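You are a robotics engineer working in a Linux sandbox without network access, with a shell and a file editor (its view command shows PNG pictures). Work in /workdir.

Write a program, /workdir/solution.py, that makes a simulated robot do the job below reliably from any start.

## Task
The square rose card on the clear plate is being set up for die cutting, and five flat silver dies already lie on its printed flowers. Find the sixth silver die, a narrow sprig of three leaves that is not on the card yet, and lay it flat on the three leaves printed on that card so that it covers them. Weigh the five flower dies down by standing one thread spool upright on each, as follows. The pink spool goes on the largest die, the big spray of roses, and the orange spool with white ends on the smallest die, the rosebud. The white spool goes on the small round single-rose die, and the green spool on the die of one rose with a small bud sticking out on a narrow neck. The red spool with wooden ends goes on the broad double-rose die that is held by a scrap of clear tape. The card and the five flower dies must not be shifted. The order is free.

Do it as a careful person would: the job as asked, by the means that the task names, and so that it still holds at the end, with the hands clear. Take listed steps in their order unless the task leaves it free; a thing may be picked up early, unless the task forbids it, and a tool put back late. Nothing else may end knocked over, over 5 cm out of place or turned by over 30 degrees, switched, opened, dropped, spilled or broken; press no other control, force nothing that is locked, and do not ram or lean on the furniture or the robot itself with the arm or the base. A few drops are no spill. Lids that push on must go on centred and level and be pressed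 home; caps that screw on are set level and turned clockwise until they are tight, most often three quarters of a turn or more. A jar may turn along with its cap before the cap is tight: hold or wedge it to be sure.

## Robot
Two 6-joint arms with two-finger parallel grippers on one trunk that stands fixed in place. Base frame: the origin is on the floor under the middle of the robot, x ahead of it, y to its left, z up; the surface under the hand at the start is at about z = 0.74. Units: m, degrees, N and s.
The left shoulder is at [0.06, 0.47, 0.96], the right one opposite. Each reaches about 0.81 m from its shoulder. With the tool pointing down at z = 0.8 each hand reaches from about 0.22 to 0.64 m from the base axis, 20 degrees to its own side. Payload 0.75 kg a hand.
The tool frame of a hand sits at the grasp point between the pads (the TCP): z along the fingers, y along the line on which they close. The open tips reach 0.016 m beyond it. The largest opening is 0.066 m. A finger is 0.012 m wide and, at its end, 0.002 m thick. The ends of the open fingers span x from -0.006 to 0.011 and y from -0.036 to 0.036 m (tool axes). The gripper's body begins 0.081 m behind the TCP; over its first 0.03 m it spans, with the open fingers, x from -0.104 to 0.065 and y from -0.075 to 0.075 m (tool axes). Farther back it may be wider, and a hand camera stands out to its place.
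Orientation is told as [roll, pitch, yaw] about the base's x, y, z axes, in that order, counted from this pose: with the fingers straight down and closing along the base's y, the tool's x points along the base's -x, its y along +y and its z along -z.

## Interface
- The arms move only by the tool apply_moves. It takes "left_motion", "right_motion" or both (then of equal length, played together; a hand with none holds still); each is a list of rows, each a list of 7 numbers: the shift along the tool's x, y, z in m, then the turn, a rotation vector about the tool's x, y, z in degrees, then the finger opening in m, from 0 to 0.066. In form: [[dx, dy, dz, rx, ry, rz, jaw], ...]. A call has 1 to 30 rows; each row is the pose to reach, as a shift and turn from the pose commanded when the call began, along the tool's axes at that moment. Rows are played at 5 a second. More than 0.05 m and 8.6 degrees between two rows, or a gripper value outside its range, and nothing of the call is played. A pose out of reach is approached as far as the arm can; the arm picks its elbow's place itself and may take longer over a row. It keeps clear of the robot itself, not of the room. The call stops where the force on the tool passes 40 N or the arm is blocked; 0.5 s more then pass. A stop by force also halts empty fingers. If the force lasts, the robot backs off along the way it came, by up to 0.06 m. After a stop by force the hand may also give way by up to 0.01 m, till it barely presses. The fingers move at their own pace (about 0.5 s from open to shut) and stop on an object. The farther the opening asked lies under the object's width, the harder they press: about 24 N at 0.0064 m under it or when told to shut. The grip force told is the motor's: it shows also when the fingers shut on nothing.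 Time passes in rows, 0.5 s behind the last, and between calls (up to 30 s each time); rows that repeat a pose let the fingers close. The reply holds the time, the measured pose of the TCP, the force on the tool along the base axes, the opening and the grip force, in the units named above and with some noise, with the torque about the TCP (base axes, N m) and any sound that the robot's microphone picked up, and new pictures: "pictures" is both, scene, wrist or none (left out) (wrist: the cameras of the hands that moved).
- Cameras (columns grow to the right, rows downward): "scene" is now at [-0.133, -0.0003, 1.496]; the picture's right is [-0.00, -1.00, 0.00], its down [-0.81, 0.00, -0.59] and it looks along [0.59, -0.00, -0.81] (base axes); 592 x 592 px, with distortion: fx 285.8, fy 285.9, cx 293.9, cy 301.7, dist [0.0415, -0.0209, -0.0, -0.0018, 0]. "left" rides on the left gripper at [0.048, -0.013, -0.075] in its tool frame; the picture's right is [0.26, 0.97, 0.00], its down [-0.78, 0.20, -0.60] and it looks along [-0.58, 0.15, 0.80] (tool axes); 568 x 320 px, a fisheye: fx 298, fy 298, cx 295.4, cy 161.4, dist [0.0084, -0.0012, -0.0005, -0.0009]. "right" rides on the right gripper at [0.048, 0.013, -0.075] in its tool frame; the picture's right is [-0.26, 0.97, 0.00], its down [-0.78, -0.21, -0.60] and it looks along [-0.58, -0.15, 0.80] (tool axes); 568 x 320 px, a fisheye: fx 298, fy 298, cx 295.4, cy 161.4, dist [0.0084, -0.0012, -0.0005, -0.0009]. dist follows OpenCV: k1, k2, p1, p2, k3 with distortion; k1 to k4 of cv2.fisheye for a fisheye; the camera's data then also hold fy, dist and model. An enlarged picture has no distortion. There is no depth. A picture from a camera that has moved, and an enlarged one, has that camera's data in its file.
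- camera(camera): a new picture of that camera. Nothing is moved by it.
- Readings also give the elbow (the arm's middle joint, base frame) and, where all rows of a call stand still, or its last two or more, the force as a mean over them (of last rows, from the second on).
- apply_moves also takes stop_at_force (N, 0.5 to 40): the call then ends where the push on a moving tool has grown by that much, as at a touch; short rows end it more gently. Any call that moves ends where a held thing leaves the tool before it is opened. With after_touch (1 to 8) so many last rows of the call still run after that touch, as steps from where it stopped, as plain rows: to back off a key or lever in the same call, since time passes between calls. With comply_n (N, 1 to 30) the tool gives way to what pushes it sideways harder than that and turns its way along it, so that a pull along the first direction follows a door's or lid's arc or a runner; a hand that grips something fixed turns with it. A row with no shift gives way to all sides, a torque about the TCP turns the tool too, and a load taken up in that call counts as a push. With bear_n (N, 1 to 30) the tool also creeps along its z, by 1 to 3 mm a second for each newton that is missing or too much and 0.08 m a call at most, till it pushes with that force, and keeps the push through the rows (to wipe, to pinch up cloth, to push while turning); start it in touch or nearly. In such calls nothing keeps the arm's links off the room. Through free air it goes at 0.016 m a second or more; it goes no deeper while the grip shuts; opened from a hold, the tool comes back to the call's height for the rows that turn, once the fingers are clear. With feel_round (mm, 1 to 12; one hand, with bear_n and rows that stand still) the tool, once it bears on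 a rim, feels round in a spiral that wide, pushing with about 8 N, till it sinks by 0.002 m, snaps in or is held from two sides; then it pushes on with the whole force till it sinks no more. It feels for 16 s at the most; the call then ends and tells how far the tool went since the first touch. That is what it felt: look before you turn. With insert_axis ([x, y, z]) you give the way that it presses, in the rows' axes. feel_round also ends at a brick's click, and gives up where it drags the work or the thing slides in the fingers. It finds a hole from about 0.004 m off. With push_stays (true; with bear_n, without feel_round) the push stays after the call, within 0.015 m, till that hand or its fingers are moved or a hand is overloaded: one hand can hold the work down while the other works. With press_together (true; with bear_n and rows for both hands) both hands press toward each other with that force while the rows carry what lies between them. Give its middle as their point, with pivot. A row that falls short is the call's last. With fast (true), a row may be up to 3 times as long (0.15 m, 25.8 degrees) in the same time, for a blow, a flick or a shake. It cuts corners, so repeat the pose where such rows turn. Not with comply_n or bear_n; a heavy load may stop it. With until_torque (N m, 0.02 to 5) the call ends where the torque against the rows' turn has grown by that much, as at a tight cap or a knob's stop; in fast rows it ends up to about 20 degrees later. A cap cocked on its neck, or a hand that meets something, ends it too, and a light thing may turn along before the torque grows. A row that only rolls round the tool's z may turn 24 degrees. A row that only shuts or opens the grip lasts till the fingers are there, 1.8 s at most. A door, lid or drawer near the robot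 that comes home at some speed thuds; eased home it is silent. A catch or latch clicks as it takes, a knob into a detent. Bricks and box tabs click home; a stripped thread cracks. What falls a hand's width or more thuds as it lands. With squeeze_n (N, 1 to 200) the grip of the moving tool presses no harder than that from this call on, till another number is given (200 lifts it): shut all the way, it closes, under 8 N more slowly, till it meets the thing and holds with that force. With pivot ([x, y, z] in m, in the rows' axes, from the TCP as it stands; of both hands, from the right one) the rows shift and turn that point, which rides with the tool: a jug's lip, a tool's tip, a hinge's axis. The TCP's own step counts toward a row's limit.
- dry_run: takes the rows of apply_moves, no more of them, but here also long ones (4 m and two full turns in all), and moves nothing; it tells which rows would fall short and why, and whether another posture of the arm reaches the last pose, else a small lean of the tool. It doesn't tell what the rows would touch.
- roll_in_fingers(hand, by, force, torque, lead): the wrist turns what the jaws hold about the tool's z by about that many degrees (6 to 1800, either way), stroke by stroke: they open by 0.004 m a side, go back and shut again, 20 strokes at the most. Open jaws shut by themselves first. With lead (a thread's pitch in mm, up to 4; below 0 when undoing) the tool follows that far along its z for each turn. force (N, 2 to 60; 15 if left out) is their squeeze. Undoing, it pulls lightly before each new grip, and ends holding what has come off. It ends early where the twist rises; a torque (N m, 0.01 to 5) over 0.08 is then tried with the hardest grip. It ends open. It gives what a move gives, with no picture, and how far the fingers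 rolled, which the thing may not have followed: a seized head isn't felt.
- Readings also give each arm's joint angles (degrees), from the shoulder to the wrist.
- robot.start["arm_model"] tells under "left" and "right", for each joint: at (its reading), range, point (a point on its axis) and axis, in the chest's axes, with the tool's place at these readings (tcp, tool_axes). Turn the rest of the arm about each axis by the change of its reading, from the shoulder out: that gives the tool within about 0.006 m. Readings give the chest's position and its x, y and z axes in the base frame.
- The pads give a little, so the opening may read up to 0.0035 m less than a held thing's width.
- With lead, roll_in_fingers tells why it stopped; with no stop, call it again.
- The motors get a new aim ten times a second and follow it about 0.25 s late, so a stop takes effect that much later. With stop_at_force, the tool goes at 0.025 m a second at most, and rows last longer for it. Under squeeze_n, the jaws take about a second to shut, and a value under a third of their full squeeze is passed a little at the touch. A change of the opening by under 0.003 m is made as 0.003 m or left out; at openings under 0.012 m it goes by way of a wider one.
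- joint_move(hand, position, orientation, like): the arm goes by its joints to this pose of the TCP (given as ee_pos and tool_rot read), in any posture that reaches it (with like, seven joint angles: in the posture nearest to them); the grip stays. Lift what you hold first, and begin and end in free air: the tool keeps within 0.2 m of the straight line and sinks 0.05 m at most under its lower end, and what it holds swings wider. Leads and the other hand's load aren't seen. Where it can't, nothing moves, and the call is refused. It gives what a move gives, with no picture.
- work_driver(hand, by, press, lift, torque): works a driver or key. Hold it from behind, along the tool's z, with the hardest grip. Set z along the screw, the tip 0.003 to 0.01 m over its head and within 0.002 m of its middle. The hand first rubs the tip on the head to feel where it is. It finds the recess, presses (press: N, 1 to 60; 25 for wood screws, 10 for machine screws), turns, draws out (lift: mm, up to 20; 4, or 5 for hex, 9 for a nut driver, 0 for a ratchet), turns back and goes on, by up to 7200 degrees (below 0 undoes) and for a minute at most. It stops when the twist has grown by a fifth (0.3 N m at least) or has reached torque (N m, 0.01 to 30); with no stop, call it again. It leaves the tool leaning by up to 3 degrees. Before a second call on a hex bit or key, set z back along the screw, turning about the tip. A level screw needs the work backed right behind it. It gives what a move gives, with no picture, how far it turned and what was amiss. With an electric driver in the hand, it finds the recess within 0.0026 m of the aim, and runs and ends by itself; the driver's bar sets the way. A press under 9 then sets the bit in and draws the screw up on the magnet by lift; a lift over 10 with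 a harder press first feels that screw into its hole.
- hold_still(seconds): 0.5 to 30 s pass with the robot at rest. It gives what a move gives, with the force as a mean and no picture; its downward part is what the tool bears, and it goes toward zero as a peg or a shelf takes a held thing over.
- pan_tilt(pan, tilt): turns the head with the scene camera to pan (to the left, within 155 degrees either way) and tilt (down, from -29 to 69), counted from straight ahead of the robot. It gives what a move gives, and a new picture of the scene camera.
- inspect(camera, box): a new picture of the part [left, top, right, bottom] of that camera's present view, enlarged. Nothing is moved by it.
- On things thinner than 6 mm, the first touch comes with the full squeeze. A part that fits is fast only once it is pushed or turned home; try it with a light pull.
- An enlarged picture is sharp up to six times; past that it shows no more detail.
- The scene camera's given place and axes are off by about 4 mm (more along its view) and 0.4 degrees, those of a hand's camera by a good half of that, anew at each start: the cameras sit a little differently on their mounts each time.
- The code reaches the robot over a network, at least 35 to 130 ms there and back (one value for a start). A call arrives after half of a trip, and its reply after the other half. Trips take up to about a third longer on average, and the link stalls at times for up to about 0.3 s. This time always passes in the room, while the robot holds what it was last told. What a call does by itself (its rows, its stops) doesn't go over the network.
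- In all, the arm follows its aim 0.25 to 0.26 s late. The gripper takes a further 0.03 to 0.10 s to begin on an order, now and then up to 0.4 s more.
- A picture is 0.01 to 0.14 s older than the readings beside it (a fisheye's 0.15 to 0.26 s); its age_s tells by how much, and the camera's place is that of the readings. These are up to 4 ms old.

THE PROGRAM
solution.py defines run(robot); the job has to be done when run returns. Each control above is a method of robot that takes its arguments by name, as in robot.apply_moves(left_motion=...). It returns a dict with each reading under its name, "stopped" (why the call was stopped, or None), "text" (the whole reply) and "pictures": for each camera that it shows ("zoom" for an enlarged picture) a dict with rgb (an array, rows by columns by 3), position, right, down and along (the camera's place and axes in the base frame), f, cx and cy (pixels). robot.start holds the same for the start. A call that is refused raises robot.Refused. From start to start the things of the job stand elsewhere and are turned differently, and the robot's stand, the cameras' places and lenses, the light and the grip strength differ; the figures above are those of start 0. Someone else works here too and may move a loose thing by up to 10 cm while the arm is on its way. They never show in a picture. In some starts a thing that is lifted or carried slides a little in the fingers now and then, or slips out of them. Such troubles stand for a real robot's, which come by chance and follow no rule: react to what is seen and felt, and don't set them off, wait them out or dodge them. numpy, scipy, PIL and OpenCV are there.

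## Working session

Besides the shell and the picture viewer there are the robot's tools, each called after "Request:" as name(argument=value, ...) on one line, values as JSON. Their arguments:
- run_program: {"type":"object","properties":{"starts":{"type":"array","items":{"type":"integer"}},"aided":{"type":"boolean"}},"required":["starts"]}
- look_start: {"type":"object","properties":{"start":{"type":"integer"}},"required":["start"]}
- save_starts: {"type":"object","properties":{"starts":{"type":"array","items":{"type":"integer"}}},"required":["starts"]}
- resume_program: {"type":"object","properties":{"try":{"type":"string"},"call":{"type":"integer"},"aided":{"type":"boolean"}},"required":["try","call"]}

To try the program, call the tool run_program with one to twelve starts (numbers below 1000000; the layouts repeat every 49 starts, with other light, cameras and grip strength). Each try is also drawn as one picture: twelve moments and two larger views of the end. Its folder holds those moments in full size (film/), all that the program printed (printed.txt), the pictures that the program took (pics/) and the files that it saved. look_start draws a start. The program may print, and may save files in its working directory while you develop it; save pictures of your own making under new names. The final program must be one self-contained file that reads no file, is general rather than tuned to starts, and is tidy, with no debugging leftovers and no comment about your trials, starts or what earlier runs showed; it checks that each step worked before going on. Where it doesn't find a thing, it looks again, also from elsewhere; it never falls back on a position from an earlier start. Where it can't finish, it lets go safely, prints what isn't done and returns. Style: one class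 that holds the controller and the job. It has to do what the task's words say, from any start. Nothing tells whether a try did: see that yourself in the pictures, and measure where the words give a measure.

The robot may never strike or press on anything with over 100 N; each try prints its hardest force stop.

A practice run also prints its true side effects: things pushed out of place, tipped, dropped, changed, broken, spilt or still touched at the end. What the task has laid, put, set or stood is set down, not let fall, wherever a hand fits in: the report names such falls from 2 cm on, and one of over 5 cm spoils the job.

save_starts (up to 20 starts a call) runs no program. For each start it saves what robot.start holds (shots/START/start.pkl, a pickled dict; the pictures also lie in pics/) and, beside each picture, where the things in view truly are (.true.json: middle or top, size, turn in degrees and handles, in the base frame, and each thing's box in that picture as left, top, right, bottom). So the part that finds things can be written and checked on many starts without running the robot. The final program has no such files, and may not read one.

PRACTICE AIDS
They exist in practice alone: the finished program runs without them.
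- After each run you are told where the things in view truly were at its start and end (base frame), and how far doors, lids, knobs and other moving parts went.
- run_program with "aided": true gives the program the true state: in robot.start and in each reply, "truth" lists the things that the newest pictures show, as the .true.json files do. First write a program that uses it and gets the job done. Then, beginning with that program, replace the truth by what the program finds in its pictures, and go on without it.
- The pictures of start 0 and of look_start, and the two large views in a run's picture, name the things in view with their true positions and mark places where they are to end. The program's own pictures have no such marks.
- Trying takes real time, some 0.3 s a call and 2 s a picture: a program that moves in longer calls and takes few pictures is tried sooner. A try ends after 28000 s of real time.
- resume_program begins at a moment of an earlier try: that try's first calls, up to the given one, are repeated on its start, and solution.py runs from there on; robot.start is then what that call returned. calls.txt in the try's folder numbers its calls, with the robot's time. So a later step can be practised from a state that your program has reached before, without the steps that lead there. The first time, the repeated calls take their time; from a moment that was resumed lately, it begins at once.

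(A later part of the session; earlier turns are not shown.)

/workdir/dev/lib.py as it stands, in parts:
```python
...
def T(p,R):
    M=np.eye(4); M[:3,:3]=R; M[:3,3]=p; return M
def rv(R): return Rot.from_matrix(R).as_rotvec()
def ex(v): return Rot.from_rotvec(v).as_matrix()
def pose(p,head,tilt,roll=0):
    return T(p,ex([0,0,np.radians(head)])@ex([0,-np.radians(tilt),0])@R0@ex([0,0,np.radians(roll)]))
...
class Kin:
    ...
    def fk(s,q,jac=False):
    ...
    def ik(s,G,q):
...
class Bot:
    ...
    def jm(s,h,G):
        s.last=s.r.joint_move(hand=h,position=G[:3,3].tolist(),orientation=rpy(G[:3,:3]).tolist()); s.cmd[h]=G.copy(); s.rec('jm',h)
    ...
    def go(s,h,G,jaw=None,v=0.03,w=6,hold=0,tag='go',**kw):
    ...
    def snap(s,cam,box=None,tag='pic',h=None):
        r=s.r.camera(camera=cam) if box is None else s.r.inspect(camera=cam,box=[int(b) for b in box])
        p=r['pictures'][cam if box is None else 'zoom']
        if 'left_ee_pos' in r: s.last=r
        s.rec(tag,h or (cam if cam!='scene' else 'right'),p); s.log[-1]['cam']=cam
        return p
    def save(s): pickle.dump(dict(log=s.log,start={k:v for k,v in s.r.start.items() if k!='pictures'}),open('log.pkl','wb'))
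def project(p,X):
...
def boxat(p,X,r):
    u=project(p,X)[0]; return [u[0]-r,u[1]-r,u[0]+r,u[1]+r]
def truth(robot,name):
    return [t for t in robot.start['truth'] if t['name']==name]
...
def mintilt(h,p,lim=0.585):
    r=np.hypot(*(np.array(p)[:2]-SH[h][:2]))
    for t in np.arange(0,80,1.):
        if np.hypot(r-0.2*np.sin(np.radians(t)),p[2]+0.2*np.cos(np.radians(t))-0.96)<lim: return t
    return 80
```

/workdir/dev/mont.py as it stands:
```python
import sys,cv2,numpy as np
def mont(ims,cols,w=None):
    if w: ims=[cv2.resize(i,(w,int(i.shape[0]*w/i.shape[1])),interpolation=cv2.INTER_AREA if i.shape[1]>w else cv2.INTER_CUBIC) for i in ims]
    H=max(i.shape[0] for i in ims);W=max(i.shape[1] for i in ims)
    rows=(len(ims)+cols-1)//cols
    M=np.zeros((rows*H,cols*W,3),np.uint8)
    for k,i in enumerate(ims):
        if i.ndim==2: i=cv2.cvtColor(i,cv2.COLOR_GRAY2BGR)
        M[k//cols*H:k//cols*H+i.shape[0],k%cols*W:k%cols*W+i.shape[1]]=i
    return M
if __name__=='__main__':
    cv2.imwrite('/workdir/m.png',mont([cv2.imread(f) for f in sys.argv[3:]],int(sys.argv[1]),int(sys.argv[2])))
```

View /workdir/m.png

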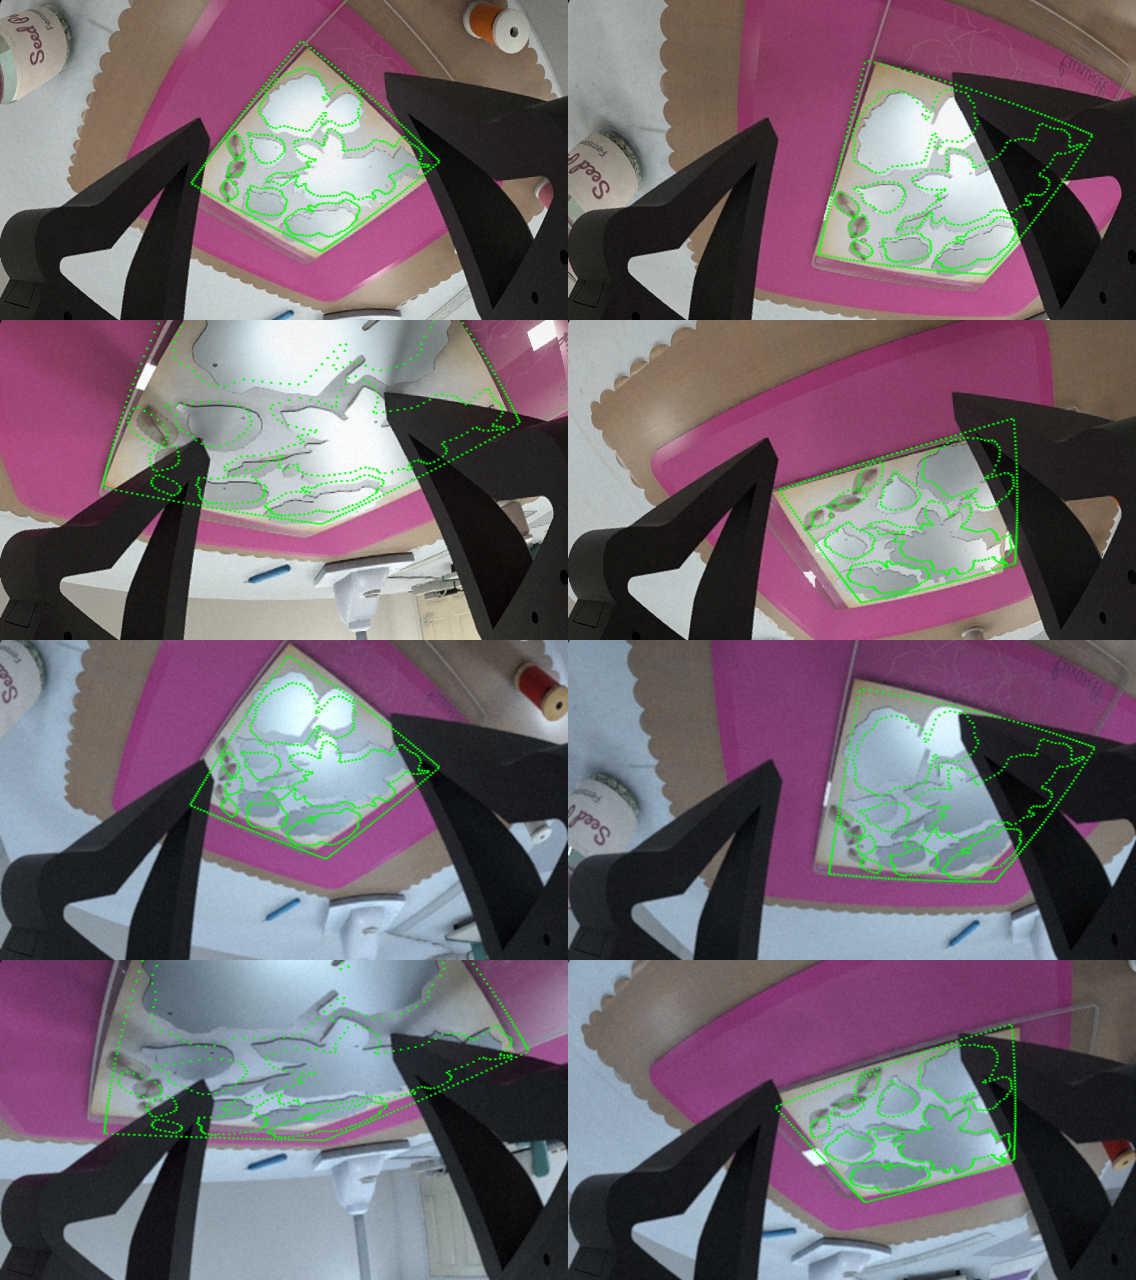

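```bash
cd /workdir; cat > dev/vis.py <<'E'
from scipy.ndimage import map_coordinates
def camT(p): return T(p['position'],np.array([p['right'],p['down'],p['along']]).T)
def lens(p,c):
    if p.get('model')=='fisheye':
        r=np.hypot(c[...,0],c[...,1]); th=np.arctan2(r,c[...,2]); k=p['dist']; t2=th*th
        d=th*(1+t2*(k[0]+t2*(k[1]+t2*(k[2]+t2*k[3]))))/np.maximum(r,1e-9)
        x,y=c[...,0]*d,c[...,1]*d
    else:
        z=np.maximum(c[...,2],1e-3); x,y=c[...,0]/z,c[...,1]/z
        if p.get('model')=='radial':
            k1,k2,p1,p2,k3=p['dist']; r2=x*x+y*y; g=1+r2*(k1+r2*(k2+r2*k3))
            x,y=x*g+2*p1*x*y+p2*(r2+2*x*x),y*g+p1*(r2+2*y*y)+2*p2*x*y
    return np.stack([p['cx']+p['f']*x,p['cy']+p.get('fy',p['f'])*y],-1)
def ap(M,X): return X@M[:3,:3].T+M[:3,3]
def tw(d): return T(d[:3],ex(d[3:]))
def untw(M): return np.r_[M[:3,3],rv(M[:3,:3])]
inv=np.linalg.inv
ANY,PINK,DARK=0,1,2
class View:
    def __init__(s,p,fingers=True):
        s.p=p; rgb=p['rgb'].astype(np.float32); s.h,s.w=rgb.shape[:2]
        sm=cv2.GaussianBlur(rgb,(0,0),0.8); s.sm=sm
        level=np.percentile(sm.max(2),75)
        L=np.log(sm+0.08*level); s.L=L
        s.lum=L.mean(2); s.pink=(L[...,0]+L[...,2])/2-L[...,1]
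        dark=(cv2.GaussianBlur(sm.max(2),(0,0),1)<0.36*level).astype(np.uint8)
        s.dark=cv2.morphologyEx(dark,cv2.MORPH_OPEN,np.ones((5,5),np.uint8))
        s.free=cv2.dilate(s.dark,np.ones((9,9),np.uint8))==0 if fingers else np.ones(dark.shape,bool)
        s._f={}
    def field(s,kind,sig):
        if (kind,sig) not in s._f:
            if sig:
                F=cv2.GaussianBlur(s.field(kind,0),(0,0),sig)*np.hypot(sig,1.2)/1.2
            else:
                I=cv2.GaussianBlur(s.pink,(0,0),0.8) if kind==PINK else s.lum
                gx=cv2.Sobel(I,cv2.CV_32F,1,0,scale=1/8); gy=cv2.Sobel(I,cv2.CV_32F,0,1,scale=1/8)
                m2=gx*gx+gy*gy
                if kind==ANY: F=np.dstack([gx*gx-gy*gy,2*gx*gy])*(s.free/(m2+0.02**2))[...,None]
                elif kind==PINK: F=np.dstack([gx,gy])*(s.free*np.sqrt(m2)/(m2+0.04**2))[...,None]
                else: F=np.dstack([gx,gy])*(np.sqrt(m2)/(m2+0.05**2))[...,None]
            s._f[kind,sig]=F.astype(np.float32)
        return s._f[kind,sig]
def image_model(v,O,X,D):
    c=ap(O,X); u=lens(v.p,c); t=lens(v.p,c+1e-4*D@O[:3,:3].T)-u
    ln=np.linalg.norm(t,axis=1); n=np.c_[t[:,1],-t[:,0]]/np.maximum(ln,1e-9)[:,None]
    Ju=np.stack([(lens(v.p,ap(O@tw(e*1e-4),X))-u)/1e-4 for e in np.eye(6)],-1)
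    return u,n,Ju,ln/1e-4
def search(v,O,model,cov,scales=(8,6,4,3,2,1.3),N=1200,seed=0):
    """O: object in camera. cov: 6x6 of the twist in the object's frame."""
    rng=np.random.default_rng(seed); X,D,K=model(O)
    u,n,Ju,ppm=image_model(v,O,X,D)
    keep=(u[:,0]>-20)&(u[:,0]<v.w+20)&(u[:,1]>-20)&(u[:,1]<v.h+20)
    w=np.where(keep,np.minimum(ppm,np.median(ppm)*2),0); idx=np.searchsorted(np.cumsum(w)/w.sum(),(np.arange(400)+.5)/400)
    X,D,K=X[idx],D[idx],K[idx]
    P=inv(cov); mean=np.zeros(6); C=cov.copy()
    for sig in scales:
        u,n,Ju,_=image_model(v,O@tw(mean),X,D)
        a=np.where((K==ANY)[:,None],np.c_[n[:,0]**2-n[:,1]**2,2*n[:,0]*n[:,1]],n).astype(np.float32)
        base=mean.copy()
        for it in range(2):
            S=rng.multivariate_normal(mean,C,N); S[0]=mean
            U=(u[None]+np.einsum('nij,sj->sni',Ju,S-base,optimize=True)).astype(np.float32)
            sc=np.zeros(N)
            for k in set(K):
                m=K==k; F=cv2.remap(v.field(k,sig),np.ascontiguousarray(U[:,m]),None,cv2.INTER_LINEAR)
                sc+=F.reshape(N,-1)@a[m].ravel()
            sc=sc-1.0*np.einsum('si,ij,sj->s',S,P,S)
            E=S[np.argsort(-sc)[:N//25]]; mean=E[:N//80].mean(0); C=1.6*np.cov(E.T)+0.06*C
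    return mean,sc.max()/len(X)
def refine(v,O,model,cov,d=None,radii=(4,3,2,2),floor=0.5,nmax=60):
    d=np.zeros(6) if d is None else d.copy(); P=inv(cov)
    for R in radii:
        Oc=O@tw(d); X,D,K=model(Oc); u,n,Ju,ppm=image_model(v,Oc,X,D)
        ok=(u[:,0]>4)&(u[:,0]<v.w-5)&(u[:,1]>4)&(u[:,1]<v.h-5)
        ui=np.clip(np.round(u).astype(int),0,[v.w-1,v.h-1]); ok&=v.free[ui[:,1],ui[:,0]]|(K==DARK)
        u,n,Ju,K,ppm=u[ok],n[ok],Ju[ok],K[ok],ppm[ok]
        if len(u)<10: return d,np.zeros((6,6)),0.,0
        s=np.arange(-R-3,R+3.01,0.5); t=np.c_[-n[:,1],n[:,0]]
        def prof(I): return sum(cv2.remap(I,(u[:,None]+s[None,:,None]*n[:,None]+k*t[:,None]).astype(np.float32),None,cv2.INTER_LINEAR) for k in(-1,0,1))/3
        l=prof(v.lum); pk=prof(v.pink)
        g1=(l[:,8:-4]-l[:,4:-8])/2; g2=(l[:,9:-3]+l[:,3:-9]-2*l[:,6:-6])/2.25; gp=(pk[:,8:-4]-pk[:,4:-8])/2
        E=np.where((K==ANY)[:,None],np.sqrt(g1**2+(1.3*np.maximum(g2,0))**2),np.where((K==PINK)[:,None],gp,g1))
        s=s[6:-6]; k=np.clip(E.argmax(1),1,len(s)-2); i=np.arange(len(k)); e0,e1,e2=E[i,k-1],E[i,k],E[i,k+1]
        peak=(e1>=e0)&(e1>=e2)&(e1>0.008)
        r=s[k]+0.25*np.clip((e0-e2)/np.minimum(e0+e2-2*e1,-1e-9),-1,1)
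        w0=peak*e1**2/(e1**2+0.02**2)*np.minimum(1,ppm/np.median(ppm))
        A=np.einsum('ni,nij->nj',n,Ju); x=np.zeros(6); k_=min(1,nmax/max(w0.sum(),1))/floor**2
        for it in range(6):
            res=r-A@x; w=w0/(1+(res/(0.35*R))**2)**2*k_
            H=A.T@(A*w[:,None]); x=np.linalg.solve(H+P,A.T@(w*r)-P@d)
        d=untw(tw(d)@tw(x))
    good=peak&(np.abs(res)<1)
    return d,H,good.mean(),int(good.sum())
def dense(P,step):
    out=[];tan=[]
    for a,b in zip(P,np.roll(P,-1,0)):
        L=np.linalg.norm(b-a); n=max(1,int(round(L/step)))
        out+= [a+(b-a)*(k+.5)/n for k in range(n)]; tan+=[(b-a)/L]*n
    return np.c_[np.array(out),np.zeros(len(out))],np.c_[np.array(tan),np.zeros(len(out))]
def ccw(P):
    P=np.array(P); return P if (P[:,0]*np.roll(P[:,1],-1)-P[:,1]*np.roll(P[:,0],-1)).sum()>0 else P[::-1]
def card_model(polys):
    h=0.0762; parts=[(*dense(ccw([[h,h],[h,-h],[-h,-h],[-h,h]]),0.0015),PINK,0)]
    for n,P in polys.items(): parts.append((*dense(ccw(P),0.0015),ANY,0 if n.startswith('leaf') else 0.0008))
    X=np.vstack([p[0] for p in parts]); D=np.vstack([p[1] for p in parts]); K=np.concatenate([np.full(len(p[0]),p[2]) for p in parts]); Z=np.concatenate([np.full(len(p[0]),p[3]) for p in parts])
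    def model(O):
        eye=inv(O)[:3,3]; facing=((eye-X)[:,0]*D[:,1]-(eye-X)[:,1]*D[:,0])>0
        Y=X.copy(); Y[:,2]=np.where(facing,Z/2,Z)
        return Y,-D,K
    return model
def drawm(p,O,model,im=None,col=(0,255,0),k=1,step=2):
    if im is None: im=cv2.resize(p['rgb'][...,::-1].copy(),None,fx=k,fy=k,interpolation=cv2.INTER_CUBIC)
    X,D,K=model(O)
    for u in lens(p,ap(O,X[::step])):
        if np.abs(u).max()<5000: cv2.circle(im,tuple(np.int32(((u+.5)*k-.5)*16)),6,col,-1,cv2.LINE_AA,4)
    return im
def adj(M):
    R,p=M[:3,:3],M[:3,3]; S=np.cross(np.eye(3),p)
    A=np.zeros((6,6)); A[:3,:3]=R; A[3:,3:]=R; A[:3,3:]=S@R; return A
E
cat > dev/all.py <<'E'
exec(open('/workdir/dev/lib.py').read()); exec(open('/workdir/dev/vis.py').read())
from mont import mont
np.set_printoptions(precision=2,suppress=True,linewidth=170)
polys=pickle.load(open('/workdir/dev/polys.pkl','rb'))
def cardT(d):
    pr=np.array([t for t in d['start']['truth'] if t['name'].startswith('leaves')][0]['top']); card=pr+[-0.036,0.057,0]
    card[2]=0.7457
    return T(card,ex([0,0,np.radians(-2)]))
E
cat > dev/t1.py <<'E'
import sys; sys.path.insert(0,'dev')
from all import *
model=card_model(polys); ims=[]
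for s in [0,1,2,3,8,15]:
    d=pickle.load(open(f'runs/007_start{s}/log.pkl','rb')); C=cardT(d)
    for i,l in enumerate([l for l in d['log'] if l['tag']=='cardview']):
        t0=time.time(); p=l['pic']; v=View(p); O=inv(camT(p))@C
        A=adj(inv(C)@T(l['meas'][:3,3],np.eye(3))); cov=A@np.diag([.008]*3+[.04]*3)**2@A.T
        x,sc=search(v,O,model,cov); x,H,fr,n=refine(v,O,model,cov,x)
        W=C@inv(tw(x))@inv(C)@l['meas']
        print(s,i,'sc %.2f fr %.2f n %d'%(sc,fr,n),'dp',1000*(W[:3,3]-l['meas'][:3,3]),'dr',np.degrees(rv(W[:3,:3]@l['meas'][:3,:3].T)),'%.2fs'%(time.time()-t0))
        if s in(3,8) and i in(0,2,4,6): ims.append(drawm(p,O@tw(x),model))
cv2.imwrite('m.png',mont(ims,2))
E
python3 dev/t1.py
```

```text
0 0 sc 0.63 fr 0.76 n 882 dp [ 0.58  4.46 -4.54] dr [ 0.92 -0.32  0.38] 0.63s
0 1 sc 0.63 fr 0.87 n 873 dp [-0.86  4.64 -4.15] dr [ 0.88 -0.56  0.25] 0.24s
0 2 sc 0.58 fr 0.82 n 788 dp [ 0.4   3.52 -4.1 ] dr [ 0.96 -0.35  0.34] 0.25s
0 3 sc 0.62 fr 0.83 n 781 dp [ 0.31  4.77 -3.58] dr [ 0.95 -0.5   0.4 ] 0.25s
0 4 sc 0.56 fr 0.77 n 624 dp [ 0.6   4.34 -2.29] dr [ 0.9  -0.62  0.26] 0.25s
0 5 sc 0.65 fr 0.80 n 929 dp [ 0.23  3.68 -4.57] dr [ 0.9  -0.19  0.3 ] 0.24s
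0 6 sc 0.57 fr 0.82 n 896 dp [-0.89  5.06 -5.11] dr [ 0.96 -0.71  0.46] 0.24s
1 0 sc 0.59 fr 0.72 n 836 dp [ 0.86  5.14 -0.38] dr [-0.12 -1.13  1.72] 0.26s
1 1 sc 0.60 fr 0.83 n 842 dp [-1.39  5.03 -0.06] dr [-0.35 -1.14  1.76] 0.25s
1 2 sc 0.53 fr 0.81 n 749 dp [0.41 4.97 0.22] dr [ 0.07 -1.13  1.88] 0.24s
1 3 sc 0.58 fr 0.81 n 754 dp [-0.4   5.49 -0.39] dr [-0.17 -1.26  1.42] 0.26s
1 4 sc 0.51 fr 0.75 n 610 dp [-1.36  5.67  0.57] dr [-0.18 -1.38  1.77] 0.25s
1 5 sc 0.60 fr 0.78 n 890 dp [0.25 5.74 0.6 ] dr [-0.06 -1.12  1.69] 0.26s
1 6 sc 0.51 fr 0.81 n 836 dp [-0.94  5.64 -1.41] dr [-0.34 -1.27  1.82] 0.23s
2 0 sc 0.64 fr 0.81 n 946 dp [ 1.04 -4.53  0.65] dr [-0.95  1.48 -1.02] 0.24s
2 1 sc 0.60 fr 0.87 n 855 dp [ 1.38 -4.24  2.13] dr [-0.72  1.02 -1.33] 0.32s
2 2 sc 0.53 fr 0.79 n 744 dp [ 0.68 -4.57  1.17] dr [-0.92  1.5  -1.14] 0.30s
2 3 sc 0.61 fr 0.83 n 787 dp [ 0.35 -5.18  0.55] dr [-0.78  1.59 -0.9 ] 0.27s
2 4 sc 0.52 fr 0.81 n 641 dp [-0.17 -5.78  0.24] dr [-0.79  1.46 -1.1 ] 0.25s
2 5 sc 0.63 fr 0.86 n 956 dp [ 0.86 -4.98  1.3 ] dr [-1.18  1.4  -1.15] 0.26s
2 6 sc 0.56 fr 0.80 n 897 dp [ 0.63 -3.64  0.27] dr [-0.54  1.36 -1.04] 0.34s
3 0 sc 0.65 fr 0.85 n 1024 dp [ 2.23 -2.82  1.4 ] dr [-1.45  1.48  2.95] 0.30s
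3 1 sc 0.59 fr 0.90 n 846 dp [ 1.05 -2.68  1.55] dr [-1.41  1.32  2.86] 0.26s
3 2 sc 0.55 fr 0.82 n 807 dp [ 2.23 -3.21  1.76] dr [-1.36  1.55  2.96] 0.30s
3 3 sc 0.65 fr 0.87 n 802 dp [ 1.5  -3.04 -0.5 ] dr [-1.91  0.82  2.84] 0.26s
3 4 sc 0.57 fr 0.81 n 659 dp [ 0.48 -3.85 -1.47] dr [-2.23  0.33  2.72] 0.25s
3 5 sc 0.49 fr 0.74 n 817 dp [ 3.05 -3.73  1.5 ] dr [-1.9   1.4   2.85] 0.33s
3 6 sc 0.54 fr 0.75 n 873 dp [ 0.12 -1.33  0.02] dr [-1.05  1.4   3.05] 0.25s
8 0 sc 0.64 fr 0.79 n 893 dp [3.   4.43 0.5 ] dr [-0.07 -2.24  2.99] 0.60s
8 1 sc 0.60 fr 0.79 n 792 dp [ 2.58  4.86 -0.22] dr [ 0.05 -2.38  2.76] 0.45s
8 2 sc 0.58 fr 0.81 n 805 dp [2.69 3.52 1.09] dr [ 0.23 -1.86  3.17] 0.53s
8 3 sc 0.60 fr 0.83 n 683 dp [1.09 3.99 2.82] dr [-0.41 -2.76  2.95] 0.40s
8 4 sc 0.63 fr 0.83 n 763 dp [-2.04  3.57  4.1 ] dr [-0.52 -3.19  3.12] 0.27s
8 5 sc 0.56 fr 0.79 n 839 dp [1.82 3.18 1.43] dr [ 0.12 -1.91  3.35] 0.28s
8 6 sc 0.54 fr 0.79 n 845 dp [ 2.77  3.98 -0.23] dr [-0.38 -2.59  2.77] 0.32s
15 0 sc 0.49 fr 0.72 n 769 dp [ 3.66 -3.63 -2.83] dr [-1.9   1.29 -3.89] 0.28s
15 1 sc 0.51 fr 0.73 n 854 dp [ 2.75 -3.57 -3.33] dr [-1.84  1.02 -3.86] 0.29s
15 2 sc 0.52 fr 0.85 n 751 dp [ 3.87 -3.93 -3.49] dr [-1.73  1.08 -3.88] 0.26s
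15 3 sc 0.54 fr 0.78 n 722 dp [ 3.16 -3.78 -4.69] dr [-1.2   1.62 -3.84] 0.22s
15 4 sc 0.54 fr 0.72 n 609 dp [ 3.17 -3.18 -4.91] dr [-0.78  1.89 -3.64] 0.23s
15 5 sc 0.51 fr 0.71 n 788 dp [ 3.94 -4.81 -2.69] dr [-2.13  1.08 -3.86] 0.23s
15 6 sc 0.41 fr 0.77 n 684 dp [ 1.74 -2.54 -3.85] dr [-1.47  1.38 -3.81] 0.23s
```

```bash
cd /workdir; python3 - <<'E'
s=open('dev/lib.py').read()
s=s.replace("""    u=project(p,X)[0]; return [u[0]-r,u[1]-r,u[0]+r,u[1]+r]""","""    u=project(p,X)[0]; H,W=p['rgb'].shape[:2]; u=np.clip(u,r,[W-r,H-r]); return [u[0]-r,u[1]-r,u[0]+r,u[1]+r]""")
open('dev/lib.py','w').write(s)
E
cat > dev/e3.py <<'E'
def run(robot):
    b=Bot(robot); np.set_printoptions(precision=2,suppress=True,linewidth=160)
    try:
        pr=np.array(truth(robot,'leaves printed on the pink topper')[0]['top']); card=pr+[-0.036,0.057,0]; jar=pr+[-0.004,-0.195,0.091]
        b.jm('left',pose([0.3,0.40,1.05],-10,0))
        b.jm('right',pose([0.3,-0.42,1.05],10,0))
        sc=robot.start['pictures']['scene']
        b.snap('scene',boxat(sc,card+[-0.07,0.02,0],105),tag='wide')
        b.snap('scene',boxat(sc,card,49),tag='card')
        b.snap('scene',boxat(sc,jar,49),tag='jar')
        for h in ('right','left'):
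            sg=1 if h=='right' else -1
            b.jm(h,pose(card+[-0.12,-sg*0.12,0.2],sg*40,10))
            for d,hd,dt in [([-0.07,-0.07,0.12],45,0),([-0.16,-0.12,0.10],40,0),([-0.16,-0.12,0.10],40,25),([-0.16,0.03,0.10],0,10),([-0.02,-0.02,0.09],40,0),([-0.02,-0.02,0.085],40,0),([-0.02,-0.02,0.095],40,0),([0.0,-0.12,0.16],85,0),([0.0,-0.2,0.16],90,20),([-0.10,-0.1,0.2],45,-10),([-0.07,-0.07,0.12],45,0)]:
                p=card+np.array(d)*[1,sg,1]
                b.go(h,pose(p,sg*hd,mintilt(h,p)+dt),hold=2)
                b.snap(h,tag='cardview')
            if h=='right':
                b.go(h,pose(card+[-0.12,-sg*0.12,0.2],sg*40,10))
                for d,t in [([-0.05,-0.03,0.07],0),([-0.03,-0.02,0.055],10),([0.0,0.0,0.06],0)]:
                    p=jar+d
                    b.go(h,pose(p,30,max(t,mintilt(h,p))),hold=2)
                    q=b.snap(h,tag='jarview'); b.snap(h,boxat(q,jar,100),tag='jarzoom')
                b.go(h,pose(jar+[-0.05,-0.03,0.12],30,10))
            b.go(h,pose([0.45,-sg*0.15,1.0],0,45))
            for j in (0.066,0.05,0.036,0.028,0.02,0.012,0.0):
                b.go(h,b.cmd[h],jaw=j,hold=5); b.snap(h,tag='jaw')
            b.go(h,b.cmd[h],jaw=0.066,hold=3)
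            b.jm(h,pose([0.3,-sg*0.42,1.05],sg*10,0))
    finally: b.save()
E
cat dev/lib.py dev/e3.py > solution.py
```

```text
(no output)
```

Request:
run_program(starts=[0,2,4,5], aided=true)

```text
start 0: the program ran to its end; ended at 99 s after 96 calls; force stops 0; side effects: none; picture: runs/008_start0/film.png
truly, at the start (base frame, m): leaf trio die middle [0.521, -0.251, 0.837], turned -90.0 degrees; leaves printed on the pink topper top [0.525, -0.056, 0.746], turned -92.0 degrees; thread spool middle [0.334, 0.247, 0.762], turned 1.0 degrees; rose spray die middle [0.47, 0.021, 0.746], turned -92.0 degrees; thread spool middle [0.329, -0.163, 0.762], turned -43.0 degrees; rose and bud die middle [0.444, -0.038, 0.746], turned -92.0 degrees; thread spool middle [0.329, 0.17, 0.762], turned 46.0 degrees; double rose die middle [0.528, 0.043, 0.746], turned -92.0 degrees; thread spool middle [0.403, 0.25, 0.762], turned 99.0 degrees; single rose die middle [0.54, -0.014, 0.746], turned -92.0 degrees; thread spool middle [0.296, -0.067, 0.762], turned 156.0 degrees; rosebud die middle [0.492, -0.048, 0.746], turned -92.0 degrees; bead jar lid middle [0.52, -0.25, 0.829], turned -90.0 degrees; lamp head middle [0.627, 0.163, 1.196], turned to -0.0 degrees (shut 0.0, open 60.0); bead jar middle [0.52, -0.25, 0.786], turned -90.0 degrees; brown non-stick liner middle [0.474, 0.034, 0.74], turned -90.0 degrees
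truly, at the end (base frame, m): leaf trio die middle [0.521, -0.251, 0.837], turned -90.0 degrees; leaves printed on the pink topper top [0.525, -0.056, 0.746], turned -92.0 degrees; thread spool middle [0.334, 0.247, 0.762], turned 1.0 degrees; rose spray die middle [0.47, 0.021, 0.746], turned -92.0 degrees; thread spool middle [0.329, -0.163, 0.762], turned -43.0 degrees; rose and bud die middle [0.444, -0.038, 0.746], turned -92.0 degrees; thread spool middle [0.329, 0.17, 0.762], turned 46.0 degrees; double rose die middle [0.528, 0.043, 0.746], turned -92.0 degrees; thread spool middle [0.403, 0.25, 0.762], turned 99.0 degrees; single rose die middle [0.54, -0.014, 0.746], turned -92.0 degrees; thread spool middle [0.296, -0.067, 0.762], turned 156.0 degrees; rosebud die middle [0.492, -0.048, 0.746], turned -92.0 degrees; frosted plastic shim middle [0.341, 0.424, 0.74], turned -52.0 degrees; bead jar lid middle [0.52, -0.25, 0.829], turned -90.0 degrees; bead jar middle [0.52, -0.25, 0.786], turned -90.0 degrees; clear grid ruler middle [0.585, 0.374, 0.741], turned 23.0 degrees
truly, parts that move: lamp head turns from 0 (shut) to 60 (open) degrees: -0 at the start, -0 to -0 on the way, -0 at the end; lamp switch turns from -9 (shut) to 9 (open) degrees: 9 at the start, 9 to 9 on the way, 9 at the end

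start 2: the program ran to its end; ended at 108 s after 96 calls; force stops 0; side effects: none; picture: runs/008_start2/film.png
truly, at the start (base frame, m): leaf trio die middle [0.471, -0.251, 0.837], turned -90.0 degrees; leaves printed on the pink topper top [0.475, -0.056, 0.746], turned -92.0 degrees; thread spool middle [0.263, 0.217, 0.762], turned 33.0 degrees; rose spray die middle [0.42, 0.021, 0.746], turned -92.0 degrees; thread spool middle [0.255, -0.078, 0.762], turned -100.0 degrees; rose and bud die middle [0.394, -0.038, 0.746], turned -92.0 degrees; thread spool middle [0.243, 0.069, 0.762], turned -100.0 degrees; double rose die middle [0.478, 0.043, 0.746], turned -92.0 degrees; thread spool middle [0.289, 0.153, 0.762], turned 168.0 degrees; single rose die middle [0.49, -0.014, 0.746], turned -92.0 degrees; thread spool middle [0.269, -0.019, 0.762], turned 33.0 degrees; rosebud die middle [0.442, -0.048, 0.746], turned -92.0 degrees; bead jar lid middle [0.47, -0.25, 0.829], turned -90.0 degrees; lamp head middle [0.577, 0.163, 1.196], turned to -0.0 degrees (shut 0.0, open 60.0); bead jar middle [0.47, -0.25, 0.786], turned -90.0 degrees; scored cutting plate middle [0.418, 0.001, 0.744], turned -91.0 degrees
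truly, at the end (base frame, m): leaf trio die middle [0.471, -0.251, 0.837], turned -90.0 degrees; leaves printed on the pink topper top [0.475, -0.056, 0.746], turned -92.0 degrees; thread spool middle [0.263, 0.217, 0.762], turned 33.0 degrees; rose spray die middle [0.42, 0.021, 0.746], turned -92.0 degrees; thread spool middle [0.255, -0.078, 0.762], turned -100.0 degrees; rose and bud die middle [0.394, -0.038, 0.746], turned -92.0 degrees; thread spool middle [0.243, 0.069, 0.762], turned -100.0 degrees; double rose die middle [0.478, 0.043, 0.746], turned -92.0 degrees; thread spool middle [0.289, 0.153, 0.762], turned 168.0 degrees; single rose die middle [0.49, -0.014, 0.746], turned -92.0 degrees; thread spool middle [0.269, -0.019, 0.762], turned 33.0 degrees; rosebud die middle [0.442, -0.048, 0.746], turned -92.0 degrees; frosted plastic shim middle [0.291, 0.424, 0.74], turned -52.0 degrees; bead jar lid middle [0.47, -0.25, 0.829], turned -90.0 degrees; bead jar middle [0.47, -0.25, 0.786], turned -90.0 degrees; clear grid ruler middle [0.535, 0.374, 0.741], turned 23.0 degrees
truly, parts that move: lamp head turns from 0 (shut) to 60 (open) degrees: -0 at the start, -0 to -0 on the way, -0 at the end; lamp switch turns from -9 (shut) to 9 (open) degrees: 9 at the start, 9 to 9 on the way, 9 at the end

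start 4: the program ran to its end; ended at 97 s after 96 calls; force stops 0; side effects: none; picture: runs/008_start4/film.png
truly, at the start (base frame, m): leaf trio die middle [0.471, -0.301, 0.837], turned -90.0 degrees; leaves printed on the pink topper top [0.475, -0.106, 0.746], turned -92.0 degrees; thread spool middle [0.242, 0.082, 0.762], turned 159.0 degrees; rose spray die middle [0.42, -0.029, 0.746], turned -92.0 degrees; thread spool middle [0.276, -0.217, 0.762], turned 149.0 degrees; rose and bud die middle [0.394, -0.088, 0.746], turned -92.0 degrees; thread spool middle [0.27, 0.018, 0.762], turned -155.0 degrees; double rose die middle [0.478, -0.007, 0.746], turned -92.0 degrees; thread spool middle [0.38, 0.198, 0.762], turned -17.0 degrees; single rose die middle [0.49, -0.064, 0.746], turned -92.0 degrees; thread spool middle [0.263, -0.121, 0.762], turned 105.0 degrees; rosebud die middle [0.442, -0.098, 0.746], turned -92.0 degrees; bead jar lid middle [0.47, -0.3, 0.829], turned -90.0 degrees; bead jar middle [0.47, -0.3, 0.786], turned -90.0 degrees; lamp head middle [0.577, 0.113, 1.196], turned to -0.0 degrees (shut 0.0, open 60.0); scored cutting plate middle [0.418, -0.049, 0.744], turned -91.0 degrees
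truly, at the end (base frame, m): leaf trio die middle [0.471, -0.301, 0.837], turned -90.0 degrees; leaves printed on the pink topper top [0.475, -0.106, 0.746], turned -92.0 degrees; thread spool middle [0.242, 0.082, 0.762], turned 159.0 degrees; rose spray die middle [0.42, -0.029, 0.746], turned -92.0 degrees; thread spool middle [0.276, -0.217, 0.762], turned 149.0 degrees; rose and bud die middle [0.394, -0.088, 0.746], turned -92.0 degrees; thread spool middle [0.27, 0.018, 0.762], turned -155.0 degrees; double rose die middle [0.478, -0.007, 0.746], turned -92.0 degrees; thread spool middle [0.38, 0.198, 0.762], turned -17.0 degrees; single rose die middle [0.49, -0.064, 0.746], turned -92.0 degrees; thread spool middle [0.263, -0.121, 0.762], turned 105.0 degrees; rosebud die middle [0.442, -0.098, 0.746], turned -92.0 degrees; bead jar lid middle [0.47, -0.3, 0.829], turned -90.0 degrees; frosted plastic shim middle [0.29, 0.374, 0.74], turned -52.0 degrees; bead jar middle [0.47, -0.3, 0.786], turned -90.0 degrees; smooth top plate middle [0.315, 0.655, 0.742], turned -1.0 degrees
truly, parts that move: lamp head turns from 0 (shut) to 60 (open) degrees: -0 at the start, -0 to -0 on the way, -0 at the end; lamp switch turns from -9 (shut) to 9 (open) degrees: 9 at the start, 9 to 9 on the way, 9 at the end

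start 5: the program ran to its end; ended at 107 s after 96 calls; force stops 0; side effects: none; picture: runs/008_start5/film.png
truly, at the start (base frame, m): leaf trio die middle [0.521, -0.251, 0.837], turned -90.0 degrees; leaves printed on the pink topper top [0.525, -0.056, 0.746], turned -92.0 degrees; thread spool middle [0.296, 0.212, 0.762], turned -104.0 degrees; rose spray die middle [0.47, 0.021, 0.746], turned -92.0 degrees; thread spool middle [0.348, -0.177, 0.762], turned -91.0 degrees; rose and bud die middle [0.444, -0.038, 0.746], turned -92.0 degrees; thread spool middle [0.324, 0.148, 0.762], turned 138.0 degrees; double rose die middle [0.528, 0.043, 0.746], turned -92.0 degrees; thread spool middle [0.388, 0.229, 0.762], turned -52.0 degrees; single rose die middle [0.54, -0.014, 0.746], turned -92.0 degrees; thread spool middle [0.313, -0.041, 0.762], turned 102.0 degrees; rosebud die middle [0.492, -0.048, 0.746], turned -92.0 degrees; brown non-stick liner middle [0.474, 0.034, 0.74], turned -90.0 degrees; scored cutting plate middle [0.468, 0.001, 0.744], turned -91.0 degrees; lamp head middle [0.627, 0.163, 1.196], turned to -0.0 degrees (shut 0.0, open 60.0); pink rose topper card middle [0.489, 0.001, 0.746], turned -92.0 degrees
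truly, at the end (base frame, m): leaf trio die middle [0.521, -0.251, 0.837], turned -90.0 degrees; leaves printed on the pink topper top [0.525, -0.056, 0.746], turned -92.0 degrees; thread spool middle [0.296, 0.212, 0.762], turned -104.0 degrees; rose spray die middle [0.47, 0.021, 0.746], turned -92.0 degrees; thread spool middle [0.348, -0.177, 0.762], turned -91.0 degrees; rose and bud die middle [0.444, -0.038, 0.746], turned -92.0 degrees; thread spool middle [0.324, 0.148, 0.762], turned 138.0 degrees; double rose die middle [0.528, 0.043, 0.746], turned -92.0 degrees; thread spool middle [0.388, 0.229, 0.762], turned -52.0 degrees; single rose die middle [0.54, -0.014, 0.746], turned -92.0 degrees; thread spool middle [0.313, -0.041, 0.762], turned 102.0 degrees; rosebud die middle [0.492, -0.048, 0.746], turned -92.0 degrees; frosted plastic shim middle [0.34, 0.424, 0.74], turned -52.0 degrees; bead jar lid middle [0.52, -0.25, 0.829], turned -90.0 degrees; bead jar middle [0.52, -0.25, 0.786], turned -90.0 degrees; clear grid ruler middle [0.585, 0.374, 0.741], turned 23.0 degrees
truly, parts that move: lamp head turns from 0 (shut) to 60 (open) degrees: -0 at the start, -0 to -0 on the way, -0 at the end; lamp switch turns from -9 (shut) to 9 (open) degrees: 9 at the start, 9 to 9 on the way, 9 at the end
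```

```bash
cd /workdir; cat > dev/t2.py <<'E'
import sys; sys.path.insert(0,'dev')
from all import *
from scipy.optimize import least_squares
model=card_model(polys); data=[]
for s in [0,2,4,5]:
    d=pickle.load(open(f'runs/008_start{s}/log.pkl','rb')); C=cardT(d)
    for h in('right','left'):
        k=Kin(d['start'],h); obs=[]
        for i,l in enumerate([l for l in d['log'] if l['tag']=='cardview' and l['h']==h]):
            p=l['pic']; v=View(p); O=inv(camT(p))@C
            A=adj(inv(C)@T(l['meas'][:3,3],np.eye(3))); cov=A@np.diag([.008]*3+[.04]*3)**2@A.T
            x,sc=search(v,O,model,cov); x,H,fr,n=refine(v,O,model,cov,x)
            W=C@inv(tw(x))@inv(C)@camT(p)
            obs.append(dict(W=W,meas=l['meas'],cam=camT(p),q=l['q'],cmd=l['cmd'],H=H,fr=fr,n=n,C=C))
        data.append((s,h,d['start'],obs))
pickle.dump(data,open('dev/obs.pkl','wb'))
E
cat > dev/t3.py <<'E'
import sys; sys.path.insert(0,'dev')
from all import *
from scipy.optimize import least_squares
data=pickle.load(open('dev/obs.pkl','rb'))
for s,h,st,obs in data:
    k=Kin(st,h)
    mount=inv(obs[0]['meas'])@obs[0]['cam']
    def pred(o,x):
        M,Jm=k.fk(o['q'],True); e=Jm@x[:6]
        Tt=T(o['meas'][:3,3]+e[:3]+x[12:15],ex(e[3:])@o['meas'][:3,:3])
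        return Tt@tw(x[6:12]),o['cam']
    def res(x,raw=False):
        R=[]
        for o in obs:
            Tt,_=pred(o,x); Wt=o['W']@inv(o['cam'])@o['meas']
            R.append(np.r_[(Wt[:3,3]-Tt[:3,3])*1000,np.degrees(rv(Wt[:3,:3]@Tt[:3,:3].T))])
        if raw: return np.array(R)
        return np.r_[(np.array(R)/[.5,.5,.5,.2,.2,.2]).ravel(),x[:6]/0.03,x[6:9]/0.003,x[9:12]/0.02,x[12:]/0.002]
    r=least_squares(res,np.zeros(15),loss='soft_l1'); x=r.x
    print(s,h,'dq',np.degrees(x[:6]),'mount',x[6:9]*1000,np.degrees(x[9:12]),'b',x[12:]*1000,'rms',res(x,True).std(0), 'min fr %.2f'%min(o['fr'] for o in obs))
    if s in(0,) :
        for o,a,b in zip(obs,res(np.zeros(15),True),res(x,True)): print('   ',a,b,np.degrees(k.ik(o['cmd'],o['q'])[0]-o['q']))
E
python3 dev/t2.py; python3 dev/t3.py
```

```text
0 right dq [ 0.05  0.18 -0.28  0.4  -0.86 -0.31] mount [-3.47 -0.02  4.  ] [ 0.1  -0.   -0.16] b [-3.03 -1.83 -0.66] rms [0.63 0.52 0.35 0.08 0.12 0.1 ] min fr 0.68
    [ 0.64  4.43 -4.75  1.   -0.37  0.4 ] [-0.14 -0.42  0.23  0.09  0.05 -0.01] [ 0.05 -0.2  -0.93  0.2   0.19 -0.28]
    [ 1.33  4.61 -4.68  0.94 -0.35  0.35] [ 0.38 -0.15  0.4   0.03  0.02  0.06] [ 0.02 -2.77  0.45  0.11 -0.34  0.28]
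    [ 2.93  5.52 -2.3   0.84 -0.45  0.61] [ 1.33 -0.1  -0.28  0.03 -0.13  0.28] [-0.16 -2.22  0.17  0.39 -0.27 -0.58]
    [ 1.78  3.16 -4.44  0.92  0.09  0.48] [ 0.81  0.57 -0.07  0.05  0.11 -0.03] [ 0.03  0.07 -1.82  0.1   0.84  0.07]
    [ 0.61  4.7  -3.66  0.88 -0.59  0.49] [-0.57 -0.14  0.35  0.02 -0.15  0.04] [-0.09 -0.14 -1.69  0.26  0.78 -0.12]
    [ 0.76  4.56 -3.99  0.91 -0.45  0.41] [-0.41 -0.27  0.05  0.05 -0.01 -0.03] [-0.09 -0.45 -0.88  0.16 -0.02 -0.1 ]
    [ 0.22  4.31 -4.33  0.9  -0.43  0.46] [-0.93 -0.49 -0.2   0.03  0.01  0.01] [-0.09 -1.   -1.35  0.17  0.39 -0.14]
    [-0.97  5.64 -5.81  1.07 -0.76  0.42] [ 0.04  0.16 -0.65  0.14 -0.18 -0.05] [-0.11 -3.17  0.53  0.06 -0.02 -0.15]
    [-0.07  6.89 -2.87  0.47 -1.2  -0.04] [-0.43  1.24 -0.04 -0.17 -0.24 -0.08] [-0.31 -2.81  0.41  0.55 -0.07 -0.77]
    [ 0.59  5.05 -6.47  0.9  -0.22  0.38] [ 0.43  0.79 -0.45 -0.08  0.13 -0.11] [ 0.1  -0.47 -0.65  0.06  0.05  0.18]
    [ 0.69  4.67 -4.37  0.9  -0.34  0.39] [-0.08 -0.22  0.54 -0.01  0.08 -0.03] [ 0.05 -0.4   0.17 -0.1  -0.21  0.12]
0 left dq [-1.29  0.17 -1.99  3.34  2.42 -2.04] mount [-6.06  5.27  5.95] [-0.15  0.17  1.08] b [-4.48  3.78 -2.69] rms [1.2  1.31 1.68 0.32 0.32 0.25] min fr 0.63
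    [ 4.36  2.74 -0.1  -1.53  2.88 -0.83] [-0.05 -0.12  0.53 -0.01  0.06  0.1 ] [-0.09 -0.15 -1.01  0.2   0.49 -0.23]
    [ 5.21 -0.12 -2.92 -1.    2.04  0.51] [-0.2  -1.03 -1.08  0.13 -0.65  0.48] [ 0.27 -2.82  0.18  0.01 -0.13  0.22]
    [13.57  3.75 -4.96  0.38  1.08  1.26] [ 0.08 -0.05 -3.85 -0.11 -0.05 -0.04] [ 0.16 -2.26  0.05 -0.14 -0.15  0.2 ]
    [ 7.87 10.83 -3.95 -0.06  3.13 -1.02] [ 3.88  0.48 -2.69  0.12 -0.15 -0.52] [ 0.13 -0.58 -0.08 -0.11 -0.47  0.34]
    [ 5.21  5.81  0.1  -1.69  2.8  -1.22] [-0.31  0.7   0.28 -0.44  0.18 -0.05] [-0.17  0.34 -2.34  0.14  1.01 -0.37]
    [ 4.93  5.85 -0.06 -1.64  2.88 -1.3 ] [-0.6   0.75  0.15 -0.39  0.24 -0.14] [-0.17  0.22 -1.8   0.14  0.3  -0.36]
    [ 5.03  5.64 -0.15 -1.68  2.9  -1.35] [-0.33  0.44  0.02 -0.42  0.26 -0.12] [-0.17 -0.41 -1.31  0.15  0.53 -0.29]
    [ 2.04 -0.84  0.43 -2.03  2.44 -1.4 ] [ 1.02  0.29  0.69  0.12 -0.05 -0.01] [-0.07 -2.75 -0.47 -0.13  0.54 -0.21]
    [ 4.89 -8.04  5.83 -2.1   0.54 -0.73] [-0.1  -2.08  0.57  0.73 -0.16  0.35] [-0.23 -2.68 -0.02  0.5   0.18 -0.23]
    [ 1.98  0.13 -4.37 -1.81  2.51 -1.76] [ 0.46 -3.7  -3.63  0.17 -0.78 -0.21] [ 0.06 -0.15 -1.18  0.04  0.55  0.03]
    [ 4.11  2.9  -0.21 -1.46  2.79 -0.91] [-0.25 -0.04  0.35  0.08 -0.03  0.07] [ 0.01 -0.35  0.09  0.1  -0.21 -0.03]
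2 right dq [-0.38  0.01 -0.93  0.76  2.52  0.26] mount [-0.37 -0.25  2.46] [ 0.19 -0.01  0.16] b [ 2.41 -0.45 -1.97] rms [0.75 1.79 0.96 0.12 0.12 0.13] min fr 0.61
2 left dq [ 0.45  0.16 -1.1  -1.91 -0.64  1.02] mount [-2.71 -0.    0.76] [ 0.09 -0.09 -0.39] b [-7.47  0.16 -2.9 ] rms [0.89 0.83 1.25 0.21 0.22 0.16] min fr 0.70
4 right dq [ 0.29 -0.53  0.34 -0.59 -0.11  1.07] mount [-0.09 -0.25  0.56] [ 0.1  -0.13  0.45] b [ 0.99  0.72 -0.63] rms [0.77 0.56 0.41 0.07 0.1  0.16] min fr 0.69
4 left dq [ 0.32  0.04 -1.4  -0.67 -0.04 -0.57] mount [-2.08 -2.15 -0.73] [0.27 0.04 0.22] b [-3.91  3.25 -4.36] rms [0.82 0.96 1.4  0.15 0.23 0.22] min fr 0.65
5 right dq [ 0.54  0.04 -0.47 -1.11  1.73  0.51] mount [0.16 1.32 0.08] [-0.43  0.34  0.09] b [ 6.   -0.13 -0.49] rms [0.62 0.25 0.84 0.08 0.08 0.11] min fr 0.67
5 left dq [-0.48  0.21 -1.46  0.16  3.69 -0.9 ] mount [-1.21  6.06  1.69] [-0.33  0.4   0.17] b [ 1.78 -1.24 -2.82] rms [0.73 1.29 1.91 0.36 0.34 0.2 ] min fr 0.70
```

```bash
cd /workdir; cat > dev/t4.py <<'E'
import sys; sys.path.insert(0,'dev')
from all import *
from scipy.optimize import minimize
data=pickle.load(open('dev/obs.pkl','rb'))
sets=[]
for s,h,st,obs in data:
    k=Kin(st,h); Y=[];Js=[];Rs=[];Q=[];G=[]
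    for o in obs:
        Wt=o['W']@inv(o['cam'])@o['meas']; M,Jm=k.fk(o['q'],True)
        Y.append(np.r_[Wt[:3,3]-o['meas'][:3,3],rv(Wt[:3,:3]@o['meas'][:3,:3].T)]); Js.append(Jm); Rs.append(np.kron(np.eye(2),o['meas'][:3,:3])); Q.append(o['q']); G.append(-Jm[2])
    sets.append((np.ravel(Y),np.array(Js),np.array(Rs),np.array(Q),np.array(G)))
names=['dq%d'%j for j in range(6)]+['sm%d'%j for j in range(6)]+['g1','g2','g4','tt','tr','bt','br','rt','rr','wt','wr','len','len2']
x0=np.log([.01]*6+[.005]*6+[.01]*3+[.003,.01,.001,.002,.001,.003,.0003,.001,.6,.5])
def K(p,S):
    Y,Js,Rs,Q,G=S; n=len(Q); dQ=Q[:,None]-Q[None]
    kq=p[:6]**2+p[6:12]**2*np.exp(-.5*(dQ/p[23])**2)+np.array([0,p[12],p[13],0,p[14],0])**2*G[:,None]*G[None]
    Kk=np.einsum('aij,abj,bkj->aibk',Js,kq,Js)+np.einsum('aij,j,bkj->aibk',Rs,np.repeat(p[15:17],3)**2,Rs)
    se=np.exp(-.5*(dQ**2).sum(2)/p[24]**2)
    return Kk.reshape(6*n,6*n)+np.kron(np.ones((n,n)),np.diag(np.repeat(p[17:19],3)**2))+np.kron(se,np.diag(np.repeat(p[19:21],3)**2))+np.kron(np.eye(n),np.diag(np.repeat(p[21:23],3)**2))
def nll(x):
    p=np.exp(x); t=0.02*((x-x0)**2).sum()
    for S in sets:
        L=np.linalg.cholesky(K(p,S)); z=np.linalg.solve(L,S[0]); t+=.5*z@z+np.log(np.diag(L)).sum()
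    return t
r=minimize(nll,x0,method='L-BFGS-B'); p=np.exp(r.x); print(nll(x0),r.fun)
print({n:round(float(v*1000),2) for n,v in zip(names,p)})
for S in sets:
    Ki=inv(K(p,S)); a=Ki@S[0]; E=np.array([np.linalg.solve(Ki[6*i:6*i+6,6*i:6*i+6],a[6*i:6*i+6]) for i in range(len(S[3]))])
    print('LOO',np.sqrt((E**2).mean(0))*([1000]*3+[57.3]*3))
E
python3 dev/t4.py; python3 - <<'E'
import sys; sys.path.insert(0,'/workdir/dev')
from all import *
d=pickle.load(open('/workdir/runs/008_start4/log.pkl','rb'))
L=[l for l in d['log'] if l['tag']=='jaw' and l['h']=='right']
print([l['jaw'] for l in L])
ims=[cv2.resize((255*(l['pic']['rgb'][30:250,140:460,::-1]/255.)**0.6).astype(np.uint8),None,fx=1.8,fy=1.8,interpolation=cv2.INTER_CUBIC) for l in [L[0],L[2],L[5],L[6]]]
cv2.imwrite('/workdir/m.png',mont(ims,2))
E
```

```text
-2887.9000442128986 -3028.734237267903
{'dq0': 10.97, 'dq1': 0.94, 'dq2': 9.62, 'dq3': 29.95, 'dq4': 26.13, 'dq5': 17.38, 'sm0': 4.76, 'sm1': 0.8, 'sm2': 2.49, 'sm3': 4.01, 'sm4': 3.46, 'sm5': 1.65, 'g1': 0.97, 'g2': 2.41, 'g4': 32.79, 'tt': 2.93, 'tr': 1.64, 'bt': 1.87, 'br': 11.85, 'rt': 1.37, 'rr': 2.99, 'wt': 0.14, 'wr': 0.83, 'len': 8814.87, 'len2': 254.12}
LOO [0.69 0.53 0.43 0.1  0.13 0.1 ]
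LOO [1.38 1.97 1.97 0.23 0.28 0.17]
LOO [1.15 2.53 1.18 0.14 0.17 0.24]
LOO [1.1  1.39 1.4  0.18 0.25 0.11]
LOO [0.62 0.61 0.54 0.11 0.1  0.15]
LOO [1.03 1.27 1.56 0.14 0.25 0.14]
LOO [0.64 0.62 0.61 0.07 0.08 0.08]
LOO [0.93 1.56 2.06 0.22 0.3  0.05]
[0.0661, 0.0502, 0.0361, 0.0281, 0.0201, 0.0122, 0.0]
```

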